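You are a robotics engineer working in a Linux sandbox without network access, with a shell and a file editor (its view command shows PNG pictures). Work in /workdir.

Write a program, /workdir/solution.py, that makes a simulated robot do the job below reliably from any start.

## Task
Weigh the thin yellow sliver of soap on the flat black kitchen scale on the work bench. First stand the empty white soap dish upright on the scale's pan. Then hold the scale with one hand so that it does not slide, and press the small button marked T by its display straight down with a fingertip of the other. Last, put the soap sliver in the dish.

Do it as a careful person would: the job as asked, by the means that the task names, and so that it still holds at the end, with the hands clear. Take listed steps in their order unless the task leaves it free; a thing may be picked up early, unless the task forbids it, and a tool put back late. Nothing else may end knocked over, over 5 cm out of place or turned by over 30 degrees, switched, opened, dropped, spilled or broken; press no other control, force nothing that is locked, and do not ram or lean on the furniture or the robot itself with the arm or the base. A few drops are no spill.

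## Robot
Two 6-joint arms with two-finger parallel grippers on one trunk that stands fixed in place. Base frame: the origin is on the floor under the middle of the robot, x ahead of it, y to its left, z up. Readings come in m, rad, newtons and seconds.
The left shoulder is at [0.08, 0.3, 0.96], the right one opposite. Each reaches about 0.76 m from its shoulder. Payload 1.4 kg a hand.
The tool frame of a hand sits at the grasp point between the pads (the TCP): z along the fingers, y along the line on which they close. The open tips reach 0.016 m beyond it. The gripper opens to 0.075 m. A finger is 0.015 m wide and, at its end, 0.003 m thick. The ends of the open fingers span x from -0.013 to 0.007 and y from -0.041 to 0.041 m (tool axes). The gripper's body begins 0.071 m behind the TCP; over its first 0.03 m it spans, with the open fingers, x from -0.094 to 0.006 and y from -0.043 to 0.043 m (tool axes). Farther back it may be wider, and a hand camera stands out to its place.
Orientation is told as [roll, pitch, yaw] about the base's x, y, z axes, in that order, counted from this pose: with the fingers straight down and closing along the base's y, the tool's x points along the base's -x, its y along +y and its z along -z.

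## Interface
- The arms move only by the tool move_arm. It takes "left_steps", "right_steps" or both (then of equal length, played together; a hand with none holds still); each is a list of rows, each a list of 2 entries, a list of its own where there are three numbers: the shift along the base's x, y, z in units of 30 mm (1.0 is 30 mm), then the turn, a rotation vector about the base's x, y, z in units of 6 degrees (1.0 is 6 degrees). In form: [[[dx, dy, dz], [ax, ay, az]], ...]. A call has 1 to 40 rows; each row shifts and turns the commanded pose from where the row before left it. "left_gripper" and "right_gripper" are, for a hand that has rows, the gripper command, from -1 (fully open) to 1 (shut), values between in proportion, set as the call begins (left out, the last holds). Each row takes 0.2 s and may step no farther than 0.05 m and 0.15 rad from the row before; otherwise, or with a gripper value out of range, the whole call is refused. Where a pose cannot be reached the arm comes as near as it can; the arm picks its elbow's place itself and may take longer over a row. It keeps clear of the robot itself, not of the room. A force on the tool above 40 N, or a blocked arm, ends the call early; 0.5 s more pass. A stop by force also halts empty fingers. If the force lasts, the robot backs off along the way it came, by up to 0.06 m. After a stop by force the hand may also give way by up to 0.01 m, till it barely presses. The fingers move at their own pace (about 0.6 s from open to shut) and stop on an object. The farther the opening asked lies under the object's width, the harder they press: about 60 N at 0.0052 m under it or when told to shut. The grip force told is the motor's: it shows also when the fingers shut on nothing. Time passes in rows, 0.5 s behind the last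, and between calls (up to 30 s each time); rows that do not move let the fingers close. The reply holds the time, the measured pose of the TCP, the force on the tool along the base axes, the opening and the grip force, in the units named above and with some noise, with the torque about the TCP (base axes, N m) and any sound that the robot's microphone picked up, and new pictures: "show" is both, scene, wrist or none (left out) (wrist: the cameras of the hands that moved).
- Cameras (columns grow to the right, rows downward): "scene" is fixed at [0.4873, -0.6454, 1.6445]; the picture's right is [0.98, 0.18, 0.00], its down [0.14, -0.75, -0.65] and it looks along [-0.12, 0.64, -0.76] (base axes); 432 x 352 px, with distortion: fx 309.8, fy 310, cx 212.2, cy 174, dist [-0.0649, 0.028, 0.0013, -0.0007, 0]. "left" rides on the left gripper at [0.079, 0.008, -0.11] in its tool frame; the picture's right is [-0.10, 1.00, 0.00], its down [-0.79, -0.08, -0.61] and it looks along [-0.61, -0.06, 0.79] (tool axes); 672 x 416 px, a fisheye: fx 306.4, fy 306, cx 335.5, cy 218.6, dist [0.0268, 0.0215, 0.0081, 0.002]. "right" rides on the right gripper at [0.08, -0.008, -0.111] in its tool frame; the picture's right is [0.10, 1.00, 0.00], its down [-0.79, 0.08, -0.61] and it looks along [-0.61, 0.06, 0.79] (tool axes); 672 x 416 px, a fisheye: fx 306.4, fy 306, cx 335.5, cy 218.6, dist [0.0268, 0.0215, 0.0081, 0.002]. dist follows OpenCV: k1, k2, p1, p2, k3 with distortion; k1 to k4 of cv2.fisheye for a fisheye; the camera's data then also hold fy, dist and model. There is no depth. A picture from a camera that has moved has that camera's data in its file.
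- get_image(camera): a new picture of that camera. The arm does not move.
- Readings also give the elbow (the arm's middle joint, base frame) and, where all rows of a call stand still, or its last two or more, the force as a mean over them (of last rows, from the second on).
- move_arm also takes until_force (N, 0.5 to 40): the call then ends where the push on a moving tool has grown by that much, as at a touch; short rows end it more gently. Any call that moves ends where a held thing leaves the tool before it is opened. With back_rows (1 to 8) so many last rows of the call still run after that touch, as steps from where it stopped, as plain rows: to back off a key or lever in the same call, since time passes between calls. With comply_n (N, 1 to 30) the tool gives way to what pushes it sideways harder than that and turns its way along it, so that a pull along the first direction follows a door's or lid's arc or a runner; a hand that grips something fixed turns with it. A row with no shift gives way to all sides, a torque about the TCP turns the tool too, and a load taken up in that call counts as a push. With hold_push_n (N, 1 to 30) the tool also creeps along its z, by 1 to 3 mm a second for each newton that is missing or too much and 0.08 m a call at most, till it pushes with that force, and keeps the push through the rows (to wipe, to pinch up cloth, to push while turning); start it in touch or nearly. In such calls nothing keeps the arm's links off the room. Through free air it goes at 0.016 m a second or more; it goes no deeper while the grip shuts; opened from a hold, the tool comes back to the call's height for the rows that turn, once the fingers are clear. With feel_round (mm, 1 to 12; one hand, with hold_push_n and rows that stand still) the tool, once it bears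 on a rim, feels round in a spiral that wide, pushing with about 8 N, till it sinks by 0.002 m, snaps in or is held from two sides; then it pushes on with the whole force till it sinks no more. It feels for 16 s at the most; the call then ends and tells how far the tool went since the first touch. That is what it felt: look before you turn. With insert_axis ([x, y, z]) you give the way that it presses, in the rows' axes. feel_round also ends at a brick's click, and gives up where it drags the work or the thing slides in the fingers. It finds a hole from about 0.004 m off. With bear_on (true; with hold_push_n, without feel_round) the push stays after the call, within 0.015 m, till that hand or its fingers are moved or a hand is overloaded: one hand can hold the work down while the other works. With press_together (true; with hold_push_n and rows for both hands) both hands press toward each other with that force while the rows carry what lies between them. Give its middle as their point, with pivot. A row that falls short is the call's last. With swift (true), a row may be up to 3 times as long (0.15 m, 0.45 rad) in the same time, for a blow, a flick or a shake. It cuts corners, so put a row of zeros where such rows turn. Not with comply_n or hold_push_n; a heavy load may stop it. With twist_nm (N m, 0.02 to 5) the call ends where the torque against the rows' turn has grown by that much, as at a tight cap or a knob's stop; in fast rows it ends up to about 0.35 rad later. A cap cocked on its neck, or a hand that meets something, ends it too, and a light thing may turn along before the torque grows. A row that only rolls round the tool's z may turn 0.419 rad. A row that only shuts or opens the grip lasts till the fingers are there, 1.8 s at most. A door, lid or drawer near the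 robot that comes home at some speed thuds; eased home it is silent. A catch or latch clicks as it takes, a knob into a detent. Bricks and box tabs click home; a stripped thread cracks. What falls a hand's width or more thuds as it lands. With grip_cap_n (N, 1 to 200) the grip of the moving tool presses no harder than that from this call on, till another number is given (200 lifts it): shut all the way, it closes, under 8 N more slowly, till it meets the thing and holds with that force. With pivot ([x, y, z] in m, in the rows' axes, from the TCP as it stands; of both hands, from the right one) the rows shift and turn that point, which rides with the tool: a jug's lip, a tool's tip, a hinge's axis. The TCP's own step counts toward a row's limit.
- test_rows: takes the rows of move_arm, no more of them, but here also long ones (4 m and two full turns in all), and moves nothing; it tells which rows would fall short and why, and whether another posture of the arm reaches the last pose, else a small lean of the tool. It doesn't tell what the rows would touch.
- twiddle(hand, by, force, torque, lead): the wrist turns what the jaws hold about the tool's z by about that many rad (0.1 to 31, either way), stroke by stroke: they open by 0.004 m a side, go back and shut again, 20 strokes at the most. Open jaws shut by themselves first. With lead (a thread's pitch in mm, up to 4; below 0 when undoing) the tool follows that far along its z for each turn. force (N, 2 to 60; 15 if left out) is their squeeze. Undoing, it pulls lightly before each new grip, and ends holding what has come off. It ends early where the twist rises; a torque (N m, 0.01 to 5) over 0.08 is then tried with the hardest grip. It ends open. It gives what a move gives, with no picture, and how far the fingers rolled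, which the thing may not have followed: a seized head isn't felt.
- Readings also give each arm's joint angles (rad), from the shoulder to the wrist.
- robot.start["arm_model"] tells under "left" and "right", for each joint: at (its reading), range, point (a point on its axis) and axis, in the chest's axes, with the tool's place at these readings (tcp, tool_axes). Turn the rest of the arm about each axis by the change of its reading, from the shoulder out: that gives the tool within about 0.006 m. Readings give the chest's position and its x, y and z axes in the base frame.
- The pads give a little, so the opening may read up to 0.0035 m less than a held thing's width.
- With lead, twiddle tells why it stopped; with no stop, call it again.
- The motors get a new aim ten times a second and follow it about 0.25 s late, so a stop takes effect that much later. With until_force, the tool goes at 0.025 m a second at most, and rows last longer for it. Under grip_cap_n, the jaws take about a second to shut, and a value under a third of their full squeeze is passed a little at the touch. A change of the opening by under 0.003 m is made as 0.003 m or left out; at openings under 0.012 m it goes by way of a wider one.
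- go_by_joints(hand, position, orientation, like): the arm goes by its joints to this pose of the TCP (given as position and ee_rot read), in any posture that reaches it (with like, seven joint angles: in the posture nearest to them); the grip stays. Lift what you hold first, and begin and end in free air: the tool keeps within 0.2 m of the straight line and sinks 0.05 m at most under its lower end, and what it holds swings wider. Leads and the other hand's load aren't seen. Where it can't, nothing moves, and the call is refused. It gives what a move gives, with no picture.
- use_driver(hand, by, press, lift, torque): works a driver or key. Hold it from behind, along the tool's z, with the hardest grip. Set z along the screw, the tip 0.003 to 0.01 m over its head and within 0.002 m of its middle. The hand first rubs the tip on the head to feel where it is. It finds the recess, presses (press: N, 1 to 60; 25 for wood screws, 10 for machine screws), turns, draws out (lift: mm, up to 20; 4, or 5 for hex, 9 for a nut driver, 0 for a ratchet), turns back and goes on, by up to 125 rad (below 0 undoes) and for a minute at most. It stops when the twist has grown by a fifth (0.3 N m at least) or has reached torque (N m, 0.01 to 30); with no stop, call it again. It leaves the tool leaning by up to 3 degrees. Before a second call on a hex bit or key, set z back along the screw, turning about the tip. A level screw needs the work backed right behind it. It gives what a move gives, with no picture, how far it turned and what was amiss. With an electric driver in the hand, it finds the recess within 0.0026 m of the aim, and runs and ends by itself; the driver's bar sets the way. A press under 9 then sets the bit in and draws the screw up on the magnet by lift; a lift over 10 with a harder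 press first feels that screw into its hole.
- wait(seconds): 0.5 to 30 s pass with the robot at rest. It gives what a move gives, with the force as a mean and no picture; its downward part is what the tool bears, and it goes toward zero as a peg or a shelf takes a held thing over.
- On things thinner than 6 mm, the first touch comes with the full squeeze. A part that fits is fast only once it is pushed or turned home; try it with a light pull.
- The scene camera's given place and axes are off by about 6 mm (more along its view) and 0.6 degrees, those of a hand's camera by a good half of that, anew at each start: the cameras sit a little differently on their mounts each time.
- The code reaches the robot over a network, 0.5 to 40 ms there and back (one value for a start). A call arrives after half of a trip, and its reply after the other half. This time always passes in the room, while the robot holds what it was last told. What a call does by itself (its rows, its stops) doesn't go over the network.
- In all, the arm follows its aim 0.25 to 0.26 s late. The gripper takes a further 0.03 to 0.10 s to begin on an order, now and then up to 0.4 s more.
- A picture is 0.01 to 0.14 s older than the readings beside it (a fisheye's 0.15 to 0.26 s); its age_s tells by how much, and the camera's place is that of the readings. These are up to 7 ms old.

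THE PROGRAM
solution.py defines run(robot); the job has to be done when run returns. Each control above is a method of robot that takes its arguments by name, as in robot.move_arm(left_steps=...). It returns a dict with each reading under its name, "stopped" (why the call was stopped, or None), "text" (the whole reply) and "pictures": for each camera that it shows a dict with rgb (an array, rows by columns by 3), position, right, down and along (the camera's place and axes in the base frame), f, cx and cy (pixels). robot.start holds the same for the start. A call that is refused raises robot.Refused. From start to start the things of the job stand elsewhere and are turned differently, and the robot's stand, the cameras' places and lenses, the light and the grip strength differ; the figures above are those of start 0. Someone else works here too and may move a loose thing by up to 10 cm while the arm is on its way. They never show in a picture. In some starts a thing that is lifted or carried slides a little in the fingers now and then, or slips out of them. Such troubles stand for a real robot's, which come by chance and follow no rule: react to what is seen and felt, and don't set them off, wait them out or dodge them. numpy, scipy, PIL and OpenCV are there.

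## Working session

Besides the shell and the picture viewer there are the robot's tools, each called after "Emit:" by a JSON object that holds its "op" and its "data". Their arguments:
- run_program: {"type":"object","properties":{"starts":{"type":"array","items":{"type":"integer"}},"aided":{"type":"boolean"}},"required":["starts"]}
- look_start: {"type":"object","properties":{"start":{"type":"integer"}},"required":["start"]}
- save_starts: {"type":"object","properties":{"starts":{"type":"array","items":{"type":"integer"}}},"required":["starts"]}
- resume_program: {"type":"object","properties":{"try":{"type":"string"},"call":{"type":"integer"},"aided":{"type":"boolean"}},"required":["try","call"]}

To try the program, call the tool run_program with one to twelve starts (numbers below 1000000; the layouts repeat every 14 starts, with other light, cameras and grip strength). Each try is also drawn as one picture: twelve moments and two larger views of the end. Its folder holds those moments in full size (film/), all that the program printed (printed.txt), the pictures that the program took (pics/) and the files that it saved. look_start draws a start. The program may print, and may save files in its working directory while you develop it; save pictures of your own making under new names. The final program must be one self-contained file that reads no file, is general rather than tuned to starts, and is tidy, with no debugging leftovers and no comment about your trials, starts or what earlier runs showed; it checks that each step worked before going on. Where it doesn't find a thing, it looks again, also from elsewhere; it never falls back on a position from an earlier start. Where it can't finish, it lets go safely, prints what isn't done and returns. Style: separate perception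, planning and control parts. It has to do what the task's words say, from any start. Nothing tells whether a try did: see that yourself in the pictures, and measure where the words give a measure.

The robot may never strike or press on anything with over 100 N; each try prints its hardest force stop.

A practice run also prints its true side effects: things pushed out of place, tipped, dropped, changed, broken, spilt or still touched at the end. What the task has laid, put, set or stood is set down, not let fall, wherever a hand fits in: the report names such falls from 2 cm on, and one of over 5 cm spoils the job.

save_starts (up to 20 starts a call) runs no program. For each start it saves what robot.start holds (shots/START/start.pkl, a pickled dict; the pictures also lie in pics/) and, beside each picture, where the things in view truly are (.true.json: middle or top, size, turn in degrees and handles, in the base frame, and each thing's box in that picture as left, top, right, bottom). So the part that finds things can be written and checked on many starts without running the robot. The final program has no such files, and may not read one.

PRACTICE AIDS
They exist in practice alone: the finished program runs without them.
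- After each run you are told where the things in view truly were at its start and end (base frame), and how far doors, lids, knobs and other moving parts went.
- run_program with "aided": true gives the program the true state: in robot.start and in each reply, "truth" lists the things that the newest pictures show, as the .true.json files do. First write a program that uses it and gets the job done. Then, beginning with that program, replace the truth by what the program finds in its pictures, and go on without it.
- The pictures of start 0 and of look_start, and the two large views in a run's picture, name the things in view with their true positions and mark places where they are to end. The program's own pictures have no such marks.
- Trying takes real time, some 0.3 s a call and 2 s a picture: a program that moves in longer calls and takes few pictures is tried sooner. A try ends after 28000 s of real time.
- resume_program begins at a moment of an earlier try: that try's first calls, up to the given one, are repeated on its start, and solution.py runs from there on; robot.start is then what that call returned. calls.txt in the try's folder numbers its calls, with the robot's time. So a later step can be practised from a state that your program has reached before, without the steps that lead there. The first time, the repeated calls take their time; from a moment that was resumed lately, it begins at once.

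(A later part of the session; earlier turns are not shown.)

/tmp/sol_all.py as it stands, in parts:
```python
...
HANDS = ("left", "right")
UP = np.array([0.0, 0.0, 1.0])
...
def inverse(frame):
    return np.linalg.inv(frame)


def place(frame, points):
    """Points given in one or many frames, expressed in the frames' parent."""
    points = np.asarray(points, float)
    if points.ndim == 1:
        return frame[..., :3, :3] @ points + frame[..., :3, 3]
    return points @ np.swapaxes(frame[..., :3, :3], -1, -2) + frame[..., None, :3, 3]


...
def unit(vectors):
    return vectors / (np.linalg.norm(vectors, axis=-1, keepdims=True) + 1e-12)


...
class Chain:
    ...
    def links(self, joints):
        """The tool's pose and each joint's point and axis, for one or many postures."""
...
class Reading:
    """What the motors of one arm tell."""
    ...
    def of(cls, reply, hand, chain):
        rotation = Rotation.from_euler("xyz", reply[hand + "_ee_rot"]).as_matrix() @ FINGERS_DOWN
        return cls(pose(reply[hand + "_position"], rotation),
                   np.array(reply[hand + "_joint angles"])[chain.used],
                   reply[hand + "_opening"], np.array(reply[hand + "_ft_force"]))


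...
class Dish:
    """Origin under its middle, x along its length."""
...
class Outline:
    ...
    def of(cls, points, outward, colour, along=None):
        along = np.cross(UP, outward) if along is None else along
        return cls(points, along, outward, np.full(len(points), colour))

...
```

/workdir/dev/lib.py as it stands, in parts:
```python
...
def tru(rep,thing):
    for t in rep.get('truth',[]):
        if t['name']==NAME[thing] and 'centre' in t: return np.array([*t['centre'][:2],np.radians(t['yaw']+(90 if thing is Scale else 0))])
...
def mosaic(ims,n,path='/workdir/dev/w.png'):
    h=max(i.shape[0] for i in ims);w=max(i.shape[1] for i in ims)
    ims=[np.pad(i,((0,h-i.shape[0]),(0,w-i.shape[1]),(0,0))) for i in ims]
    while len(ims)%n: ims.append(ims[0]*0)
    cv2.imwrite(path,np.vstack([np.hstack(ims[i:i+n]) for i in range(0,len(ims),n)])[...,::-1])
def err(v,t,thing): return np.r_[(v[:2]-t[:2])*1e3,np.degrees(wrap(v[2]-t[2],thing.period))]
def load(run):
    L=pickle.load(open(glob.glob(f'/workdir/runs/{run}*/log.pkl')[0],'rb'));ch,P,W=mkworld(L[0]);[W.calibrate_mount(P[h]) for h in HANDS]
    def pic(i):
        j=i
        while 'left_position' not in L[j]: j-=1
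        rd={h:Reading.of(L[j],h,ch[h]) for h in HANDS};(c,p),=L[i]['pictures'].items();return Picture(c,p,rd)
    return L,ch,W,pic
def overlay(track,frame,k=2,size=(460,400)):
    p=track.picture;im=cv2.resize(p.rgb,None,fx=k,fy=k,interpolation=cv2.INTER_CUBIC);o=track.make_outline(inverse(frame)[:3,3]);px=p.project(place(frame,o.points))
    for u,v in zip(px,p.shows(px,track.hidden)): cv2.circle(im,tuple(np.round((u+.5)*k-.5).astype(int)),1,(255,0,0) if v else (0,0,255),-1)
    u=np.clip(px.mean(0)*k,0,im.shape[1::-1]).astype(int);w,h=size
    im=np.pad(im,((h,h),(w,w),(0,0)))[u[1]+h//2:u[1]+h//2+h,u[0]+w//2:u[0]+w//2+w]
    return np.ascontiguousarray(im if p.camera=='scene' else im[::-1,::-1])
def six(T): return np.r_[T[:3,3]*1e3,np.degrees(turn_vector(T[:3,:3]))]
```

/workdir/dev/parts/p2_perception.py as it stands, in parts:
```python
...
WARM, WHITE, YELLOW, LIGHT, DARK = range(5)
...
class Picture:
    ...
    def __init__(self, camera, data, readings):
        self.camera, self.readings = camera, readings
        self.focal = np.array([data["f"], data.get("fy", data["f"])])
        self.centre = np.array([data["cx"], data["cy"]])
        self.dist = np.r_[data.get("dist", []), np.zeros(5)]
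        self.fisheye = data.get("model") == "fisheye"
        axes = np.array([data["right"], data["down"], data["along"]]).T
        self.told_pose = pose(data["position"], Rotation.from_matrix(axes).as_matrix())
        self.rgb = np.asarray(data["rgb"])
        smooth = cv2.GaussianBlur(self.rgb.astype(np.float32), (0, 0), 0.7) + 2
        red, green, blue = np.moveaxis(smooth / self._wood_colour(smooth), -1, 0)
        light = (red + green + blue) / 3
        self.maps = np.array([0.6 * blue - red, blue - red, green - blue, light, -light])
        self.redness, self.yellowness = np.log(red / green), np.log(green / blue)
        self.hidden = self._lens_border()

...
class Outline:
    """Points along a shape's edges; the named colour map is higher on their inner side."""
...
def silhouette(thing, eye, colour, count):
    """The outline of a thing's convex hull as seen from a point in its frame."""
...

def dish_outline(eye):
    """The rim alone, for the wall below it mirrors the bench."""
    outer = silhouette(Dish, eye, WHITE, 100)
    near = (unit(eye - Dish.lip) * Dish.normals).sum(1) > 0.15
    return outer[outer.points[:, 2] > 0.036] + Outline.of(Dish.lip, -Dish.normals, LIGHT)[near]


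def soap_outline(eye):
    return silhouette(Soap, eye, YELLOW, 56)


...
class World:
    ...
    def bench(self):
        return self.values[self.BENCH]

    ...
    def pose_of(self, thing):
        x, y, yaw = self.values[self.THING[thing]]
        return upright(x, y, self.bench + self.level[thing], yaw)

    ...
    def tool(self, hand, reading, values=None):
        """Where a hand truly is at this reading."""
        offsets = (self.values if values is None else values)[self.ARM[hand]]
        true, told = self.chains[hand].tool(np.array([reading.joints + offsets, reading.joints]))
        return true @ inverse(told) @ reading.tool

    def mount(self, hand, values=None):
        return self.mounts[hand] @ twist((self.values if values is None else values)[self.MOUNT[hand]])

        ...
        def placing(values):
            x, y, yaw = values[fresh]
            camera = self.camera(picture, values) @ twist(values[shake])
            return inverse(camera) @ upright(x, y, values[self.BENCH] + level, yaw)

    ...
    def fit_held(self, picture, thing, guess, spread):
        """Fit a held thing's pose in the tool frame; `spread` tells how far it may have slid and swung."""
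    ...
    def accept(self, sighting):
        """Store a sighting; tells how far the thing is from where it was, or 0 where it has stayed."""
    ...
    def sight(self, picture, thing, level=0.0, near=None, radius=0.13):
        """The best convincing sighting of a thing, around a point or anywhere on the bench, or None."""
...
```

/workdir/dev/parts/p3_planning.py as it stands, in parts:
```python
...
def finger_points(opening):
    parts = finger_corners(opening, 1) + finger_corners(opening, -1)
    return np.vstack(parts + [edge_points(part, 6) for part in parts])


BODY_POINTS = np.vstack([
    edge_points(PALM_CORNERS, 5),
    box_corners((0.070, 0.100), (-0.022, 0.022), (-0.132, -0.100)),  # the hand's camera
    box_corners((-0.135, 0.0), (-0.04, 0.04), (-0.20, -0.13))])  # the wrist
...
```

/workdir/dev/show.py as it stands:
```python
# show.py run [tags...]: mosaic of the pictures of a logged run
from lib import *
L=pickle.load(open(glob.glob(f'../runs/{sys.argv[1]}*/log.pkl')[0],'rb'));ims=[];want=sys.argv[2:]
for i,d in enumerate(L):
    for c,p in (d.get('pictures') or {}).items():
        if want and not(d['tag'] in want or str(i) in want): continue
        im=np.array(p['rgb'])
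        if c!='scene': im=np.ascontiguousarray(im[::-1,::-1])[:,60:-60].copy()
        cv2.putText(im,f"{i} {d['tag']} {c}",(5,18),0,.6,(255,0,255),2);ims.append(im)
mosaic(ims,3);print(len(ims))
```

Emit:
{"op": "run_program", "data": {"starts": [13], "aided": true}}

```text
start 13: the program ran to its end; ended at 93 s after 189 calls; force stops 0; side effects: none; picture: runs/006_start13/film.png
truly, at the start (base frame, m): soap dish middle [0.445, 0.207, 0.883], turned 138.0 degrees; kitchen scale pan top [0.588, -0.07, 0.878], turned -90.0 degrees; kitchen scale middle [0.57, -0.07, 0.869], turned -90.0 degrees; kitchen scale tare button middle [0.484, -0.125, 0.879], slid to -0.0 (shut 0.0, open 0.002); soap sliver middle [0.453, -0.283, 0.866], turned 164.0 degrees; soap dish top [0.445, 0.207, 0.865], turned 138.0 degrees; rechargeable battery middle [0.7, -0.22, 0.885], turned 90.0 degrees; rechargeable battery middle [0.72, -0.27, 0.885], turned 90.0 degrees; rechargeable battery middle [0.72, -0.17, 0.885], turned 90.0 degrees; rechargeable battery middle [0.7, -0.12, 0.885], turned 90.0 degrees; carbon monoxide alarm middle [0.751, -0.381, 0.899], turned -100.0 degrees; alarm test button middle [0.753, -0.362, 0.937], slid to -0.0 (shut 0.0, open 0.003); dental drawer middle [0.582, -0.05, 0.665], slid to 0.0 (shut 0.0, open 0.35); folded glasses middle [0.71, 0.34, 0.881], turned -98.0 degrees; refill pot middle [0.73, -0.51, 0.9], turned 90.0 degrees; rechargeable battery middle [0.72, -0.07, 0.885], turned 90.0 degrees
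truly, at the end (base frame, m): soap dish middle [0.585, -0.081, 0.901], turned 23.0 degrees; kitchen scale pan top [0.588, -0.07, 0.878], turned -90.0 degrees; kitchen scale middle [0.57, -0.07, 0.869], turned -90.0 degrees; kitchen scale tare button middle [0.484, -0.125, 0.879], slid to -0.0 (shut 0.0, open 0.002); soap sliver middle [0.453, -0.283, 0.866], turned 164.0 degrees; soap dish top [0.585, -0.081, 0.883], turned 23.0 degrees; rechargeable battery middle [0.72, -0.07, 0.885], turned 90.0 degrees; rechargeable battery middle [0.7, -0.12, 0.885], turned 90.0 degrees; rechargeable battery middle [0.72, -0.17, 0.885], turned 90.0 degrees; measuring jug middle [0.75, 0.15, 0.932], turned -170.0 degrees; dental drawer middle [0.582, -0.05, 0.665], slid to 0.0 (shut 0.0, open 0.35); rechargeable battery middle [0.7, -0.22, 0.885], turned 90.0 degrees; comb middle [0.81, -0.05, 0.862], turned -92.0 degrees; rechargeable battery middle [0.72, -0.27, 0.885], turned 90.0 degrees; toothbrush middle [0.875, -0.012, 0.868], turned 180.0 degrees; alarm test button middle [0.753, -0.362, 0.937], slid to -0.0 (shut 0.0, open 0.003)
truly, parts that move: kitchen scale tare button slides from 0 (shut) to 2 (open) mm: -0 at the start, -0 to -0 on the way, -0 at the end; alarm test button slides from 0 (shut) to 3 (open) mm: -0 at the start, -0 to -0 on the way, -0 at the end; dental drawer slides from 0 (shut) to 350 (open) mm: 0 at the start, 0 to 0 on the way, 0 at the end; ultrasonic start button slides from 0 (shut) to 3 (open) mm: -0 at the start, -0 to -0 on the way, -0 at the end
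sliver', 'centre': [0.453, -0.283, 0.866], 'size': [0.07, 0.04, 0.012], 'yaw': 164.0, 'tilt': 0, 'foot_top_z': [0.86, 0.872]}, {'name': 'soap dish', 'top': [0.585, -0.081, 0.883], 'size': [0.07, 0.05], 'yaw': 23.0}, {'name': 'rechargeable battery', 'centre': [0.7, -0.12, 0.885], 'size': [0.014, 0.014, 0.05], 'yaw': 90.0, 'tilt': 0, 'foot_top_z': [0.86, 0.91]}, {'name': 'rechargeable battery', 'centre': [0.72, -0.07, 0.885], 'size': [0.014, 0.014, 0.05], 'yaw': 90.0, 'tilt': 0, 'foot_top_z': [0.86, 0.91]}, {'name': 'rechargeable battery', 'centre': [0.72, -0.17, 0.885], 'size': [0.014, 0.014, 0.05], 'yaw': 90.0, 'tilt': 0, 'foot_top_z': [0.86, 0.91]}, {'name': 'rechargeable battery', 'centre': [0.7, -0.22, 0.885], 'size': [0.014, 0.014, 0.05], 'yaw': 90.0, 'tilt': 0, 'foot_top_z': [0.86, 0.91]}, {'name': 'rechargeable battery', 'centre': [0.72, -0.27, 0.885], 'size': [0.014, 0.014, 0.05], 'yaw': 90.0, 'tilt': 0, 'foot_top_z': [0.86, 0.91]}, {'name': 'comb', 'centre': [0.81, -0.05, 0.862], 'size': [0.175, 0.04, 0.004], 'yaw': -92.0, 'tilt': 0, 'foot_top_z': [0.86, 0.864]}, {'name': 'measuring jug', 'centre': [0.75, 0.15, 0.932], 'size': [0.173, 0.12, 0.145], 'yaw': -170.0, 'tilt': 0, 'foot_top_z': [0.86, 1.005], 'handles': [[0.671, 0.136, 0.94]]}, {'name': 'alarm test button', 'centre': [0.753, -0.362, 0.937], 'handles': [[0.753, -0.362, 0.94]], 'moves': 'slides', 'axis': [0.0, 0.0, -1.0], 'now': -0.0, 'shut_open': [0.0, 0.003]}, {'name': 'battery tester', 'centre': [0.851, -0.2, 0.899], 'size': [0.1, 0.063, 0.078], 'yaw': -82.0, 'tilt': 0, 'foot_top_z': [0.86, 0.938]}, {'name': 'carbon monoxide alarm', 'centre': [0.751, -0.381, 0.899], 'size': [0.122, 0.063, 0.078], 'yaw': -100.0, 'tilt': 0, 'foot_top_z': [0.86, 0.938]}], 'pictures': {}}
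hoverH left NONE
hold settle1.4 True [(901.5, 3.3), (900.1, 4.5), (899.7, 4.9), (899.4, 6.1), (899.3, 6.5)] [ 2.  -2.6  5.1]
[([0.96, 0.22, 7.91], array([ 3.3, -3.1,  4.8])), ([0.34, 1.04, 8.83], array([ 3.9, -4.3,  4.3])), ([0.14, 0.45, 9.83], array([ 5.5, -5. ,  4.3])), ([-1.68, 1.71, 10.57], array([ 6.7, -6.2,  3.7])), ([-1.76, 2.28, 11.52], array([ 8.2, -7.2,  3.7]))]
hoverH left NONE
hold settle1.2 True [(900.9, 1.6), (900.0, 2.9), (899.6, 2.3), (899.7, 5.0)] [ 1.4 -0.6  4.8]
[([5.0, -1.9, 7.28], array([ 1.1, -1.2,  4.4])), ([3.21, -1.65, 8.13], array([ 1.1, -1.3,  4. ])), ([2.58, -0.66, 8.46], array([ 1.5, -2.3,  3.3])), ([1.73, -0.4, 9.77], array([ 2.2, -2.8,  2.9])), ([0.39, 0.69, 9.79], array([ 3.5, -3.1,  2.9]))]
```

```bash
cd /workdir/dev; cut -c1-330 ../runs/006_start13/printed.txt | head -20; python3 show.py 006 lift put hoverH hold; python3 - <<'E'
import pickle,re,collections
P=pickle.load(open('/workdir/runs/006_start13/pairs.pkl','rb'))
print(collections.Counter(re.sub(r'[\d.]+','#',t.split('\ntruth')[0])[:200] for _,_,t in P))
E
```

```text
see scale scene v1.00 s0.94 mvinf
see dish scene v1.00 s0.72 mvinf
see soap scene v1.00 s1.00 mvinf
see scale left v0.89 s0.99 mv0
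see dish left v1.00 s0.97 mv0
hover left v1.00 s0.81 mv0
miss 0.9 opening 0.0075 moved [[-2.   1.1  2.8]
 [ 0.6  0.5 -0.4]]
lift 0.0019768536521842703 [ 1.9  1.9 15.9]
swung [ 5.4  8.5 21.5] 0.3076923076923077
over 0.0034234776683062223
put settle11.3 True [(935.5, 6.0), (935.7, 2.7), (935.4, 5.0), (934.9, 5.3)] [ 6.3 -3.2 16.2]
see scale right v0.61 s0.96 mv0
see dish right v0.95 s0.82 mv25
{'stopped': None, 'text': 'every row is in reach', 'every row is in reach': '', 'truth': [{'name': 'soap dish', 'centre': [0.585, -0.081, 0.901], 'size': [0.116, 0.09, 0.047], 'yaw': 23.0, 'tilt': 0, 'foot_top_z': [0.878, 0.925]}, {'name': 'kitchen scale pan', 'top': [0.588, -0.07, 0.878], 'size': [0.146, 0.14], 'yaw': -90.0}, {
{'stopped': None, 'text': 'every row is in reach', 'every row is in reach': '', 'truth': [{'name': 'soap dish', 'centre': [0.585, -0.081, 0.901], 'size': [0.116, 0.09, 0.047], 'yaw': 23.0, 'tilt': 0, 'foot_top_z': [0.878, 0.925]}, {'name': 'kitchen scale pan', 'top': [0.588, -0.07, 0.878], 'size': [0.146, 0.14], 'yaw': -90.0}, {
hoverH left NONE
hold settle1.4 True [(901.5, 3.3), (900.1, 4.5), (899.7, 4.9), (899.4, 6.1), (899.3, 6.5)] [ 2.  -2.6  5.1]
[([0.96, 0.22, 7.91], array([ 3.3, -3.1,  4.8])), ([0.34, 1.04, 8.83], array([ 3.9, -4.3,  4.3])), ([0.14, 0.45, 9.83], array([ 5.5, -5. ,  4.3])), ([-1.68, 1.71, 10.57], array([ 6.7, -6.2,  3.7])), ([-1.76, 2.28, 11.52], array([ 8.2, -7.2,  3.7]))]
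hoverH left NONE
8
Counter({'every row is in reach': 118, 'left hand would fall short: row # (row #: the arm would meet the other arm; short by # m and # rad; no clear posture reaches the last pose from here; it does with the tool turned by [#, -#, #] rad abo': 1, 'left hand would fall short: row # (row #: the arm would meet the other arm; short by # m and # rad; another posture of the arm reaches the last pose)': 1})
```

View /workdir/dev/w.png

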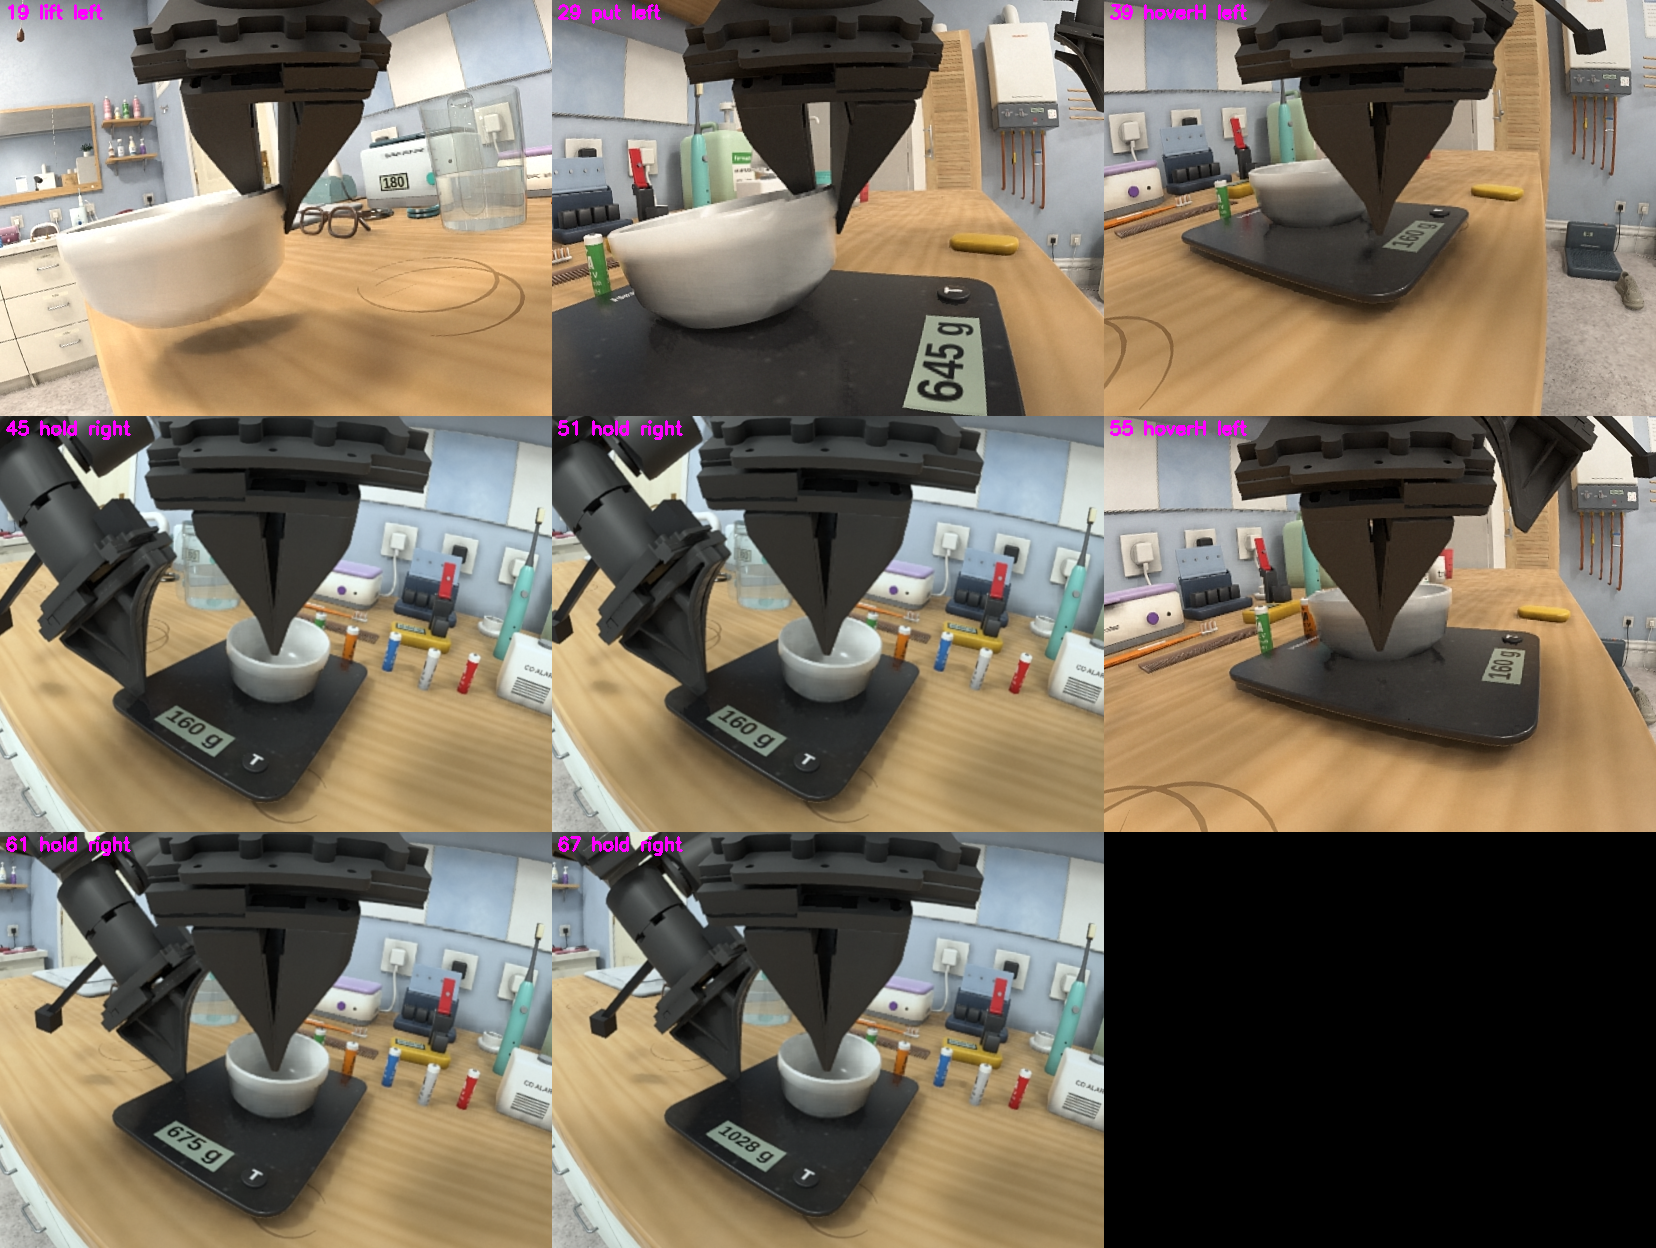

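```bash
cd /workdir/dev; cat > t12.py <<'E'
from lib import *
from scipy.spatial.distance import cdist
L,ch,W,pic=load('006');P=pickle.load(open('../runs/006_start13/pairs.pkl','rb'))
pts=np.vstack([BODY_POINTS,finger_points(0.)[::4]])
def gap(ql,qr):
    A,B=ch['left'].links(ql),ch['right'].links(qr)
    return cdist(place(A[0],pts),place(B[0],pts)).min()*1e3,np.linalg.norm(A[1][4]-B[1][4])*1e3,cdist(A[1],B[1]).min()*1e3
G=np.array([gap(a,b) for a,b,t in P]);ok=np.array([t.startswith('every') for a,b,t in P])
print('fail',G[~ok],[t[:130] for a,b,t in P if not t.startswith('every')]);print('ok',G[ok][np.argsort(G[ok][:,0])[:8]],G[ok].min(0))
L5,ch5,_,_=load('005')
for i in(50,57): print(gap(*[Reading.of(L5[i],h,ch5[h]).joints for h in HANDS]))
for i in(16,17,18):
  print([k for k in L[i] if 'left' in k and 'turn' not in k and 0],L[i]['tag'])
E
OMP_NUM_THREADS=1 python3 t12.py
```

```text
fail [[  1.4 105.  105. ]
 [  4.6 110.7 103.9]] ['left hand would fall short: row 1 (row 1: the arm would meet the other arm; short by 0.007 m and 0.017 rad; no clear posture reach', 'left hand would fall short: row 1 (row 1: the arm would meet the other arm; short by 0.007 m and 0.0 rad; another posture of the a']
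ok [[  1.2 123.7 115.9]
 [  1.4 117.1 117.1]
 [  1.6  97.8  97.8]
 [  2.5 102.  102. ]
 [  2.5 111.6 111.6]
 [  2.7 115.8 115.8]
 [  2.9 129.6 129.6]
 [  3.  115.8 115.8]] [ 1.2 91.6 91.6]
(np.float64(2.842512004105255), np.float64(102.01409424345945), np.float64(102.01409424345945))
(np.float64(3.2254424341576486), np.float64(102.03199213753783), np.float64(102.03199213753783))
[] grip
[] lift
[] lift
```

```bash
cd /workdir/dev; python3 - <<'E'
p='parts/p2_perception.py';s=open(p).read()
s=s.replace("self.maps = np.array([0.6 * blue - red, blue - red, green - blue, light, -light])","self.maps = np.array([0.6 * blue - red, blue - 0.5 * red, green - blue, light, -light])")
a=s.index('def dish_outline');b=s.index('def soap_outline')
s=s[:a]+'''def dish_outline(eye):
    """Seen from above, the rim alone: there the wall below it mirrors the bench."""
    outer = silhouette(Dish, eye, WHITE, 100)
    steepness = unit(eye - UP * Dish.height)[2]
    near = ((unit(eye - Dish.lip) * Dish.normals).sum(1) > 0.15) & (steepness > 0.12)
    return outer[(outer.points[:, 2] > 0.036) | (steepness < 0.4)] + Outline.of(Dish.lip, -Dish.normals, LIGHT)[near]


'''+s[b:]
open(p,'w').write(s)
E
cat > t10.py <<'E'
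from lib import *
ims=[]
for run in('005','006'):
    L,ch,W,pic=load(run);I=[i for i,d in enumerate(L) if d.get('pictures') and i];print({tuple(tru(d,Dish).round(3)) for d in L[:15] if tru(d,Dish) is not None})
    for i,th in zip(I,(Scale,Dish,Soap,Scale,Dish,Dish)):
        g=W.sight(pic(i),th);W.accept(g);print(i,err(W.values[W.THING[th]],tru(L[i],th),th),round(g.track.support,2))
    ims.append(overlay(g.track,g.track.placing(g.values),2,(560,400)))
    T=W.tool('left',pic(I[6]).readings['left']);h0=inverse(T)@W.pose_of(Dish)
    for i in[i for i in I if L[i]['tag'] in('atpick','lift','over','put') and 'left' in L[i]['pictures']]:
        p=pic(i);h,tr=W.fit_held(p,Dish,h0,[.004,.002,.004,.12,.12,.12]);D=T@h
        print(i,round(tr.visible,2),round(tr.support,2),'tool',six(h@inverse(h0)),'dishframe',six(inverse(h0)@h));ims.append(overlay(tr,inverse(W.mount('left'))@h,2,(560,400)))
mosaic(ims,3)
E
OMP_NUM_THREADS=1 python3 t10.py
```

```text
{(np.float64(0.485), np.float64(0.149), np.float64(1.693))}
3 [ 0.6 -0.9 -0.3] 0.82
4 [-1.5  4.6 -6.1] 0.8
5 [-2.1  0.5  1.9] 1.0
7 [-6.9 -3.3 -0. ] 1.0
9 [-10.3   0.2  -2.6] 1.0
12 [-12.3   1.2  -1.8] 0.94
15 0.87 0.8 tool [-0.9  0.4  1.9 -1.2 -0.7 -0.8] dishframe [-1.   0.6 -0.5  0.3  0.6  1.5]
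19 0.78 0.88 tool [  0.4   0.8   2.1  11.7  -2.5 -11.1] dishframe [ 12.    2.7 -15.    4.8 -15.4   2.4]
26 0.78 0.77 tool [ -0.6   0.2   2.8  11.2  -2.7 -11.6] dishframe [ 12.2   3.4 -14.8   4.9 -15.3   3.2]
39 0.78 0.76 tool [ 0.3  1.3  2.6  9.7 -2.3 -7.2] dishframe [  7.9   4.1 -12.4   4.3 -11.5   0.5]
{(np.float64(0.445), np.float64(0.207), np.float64(2.409))}
3 [  0.1 -13.6  -0.4] 0.94
4 [  1.7 -10.1  -0.1] 0.73
5 [ -4.1 -17.1  -1.3] 1.0
7 [-2.9 -9.6 -0.7] 0.99
9 [-0.1 -4.6 -3.2] 0.97
12 [-1.9 -4.4 -2.2] 0.74
15 0.89 0.26 tool [-0.5 -1.1 -2.6 -1.7 10.9  1.7] dishframe [  1.3 -10.1   3.7 -11.1   0.6   1.2]
19 0.8 0.25 tool [ -1.3   1.1  -5.8 -10.3  -8.6  -4.6] dishframe [-2.5 -7.7  8.7  9.   4.5 10.1]
23 0.83 0.6 tool [ 0.2 -0.5 -1.3 -0.4 -3.3 -3.5] dishframe [ 2.1 -0.5 -1.2  3.8 -1.9  2.3]
29 0.83 0.65 tool [ 0.4 -0.5 -0.6 -0.7 -3.3 -2.8] dishframe [ 1.4  0.1 -1.1  3.7 -1.1  2. ]
```

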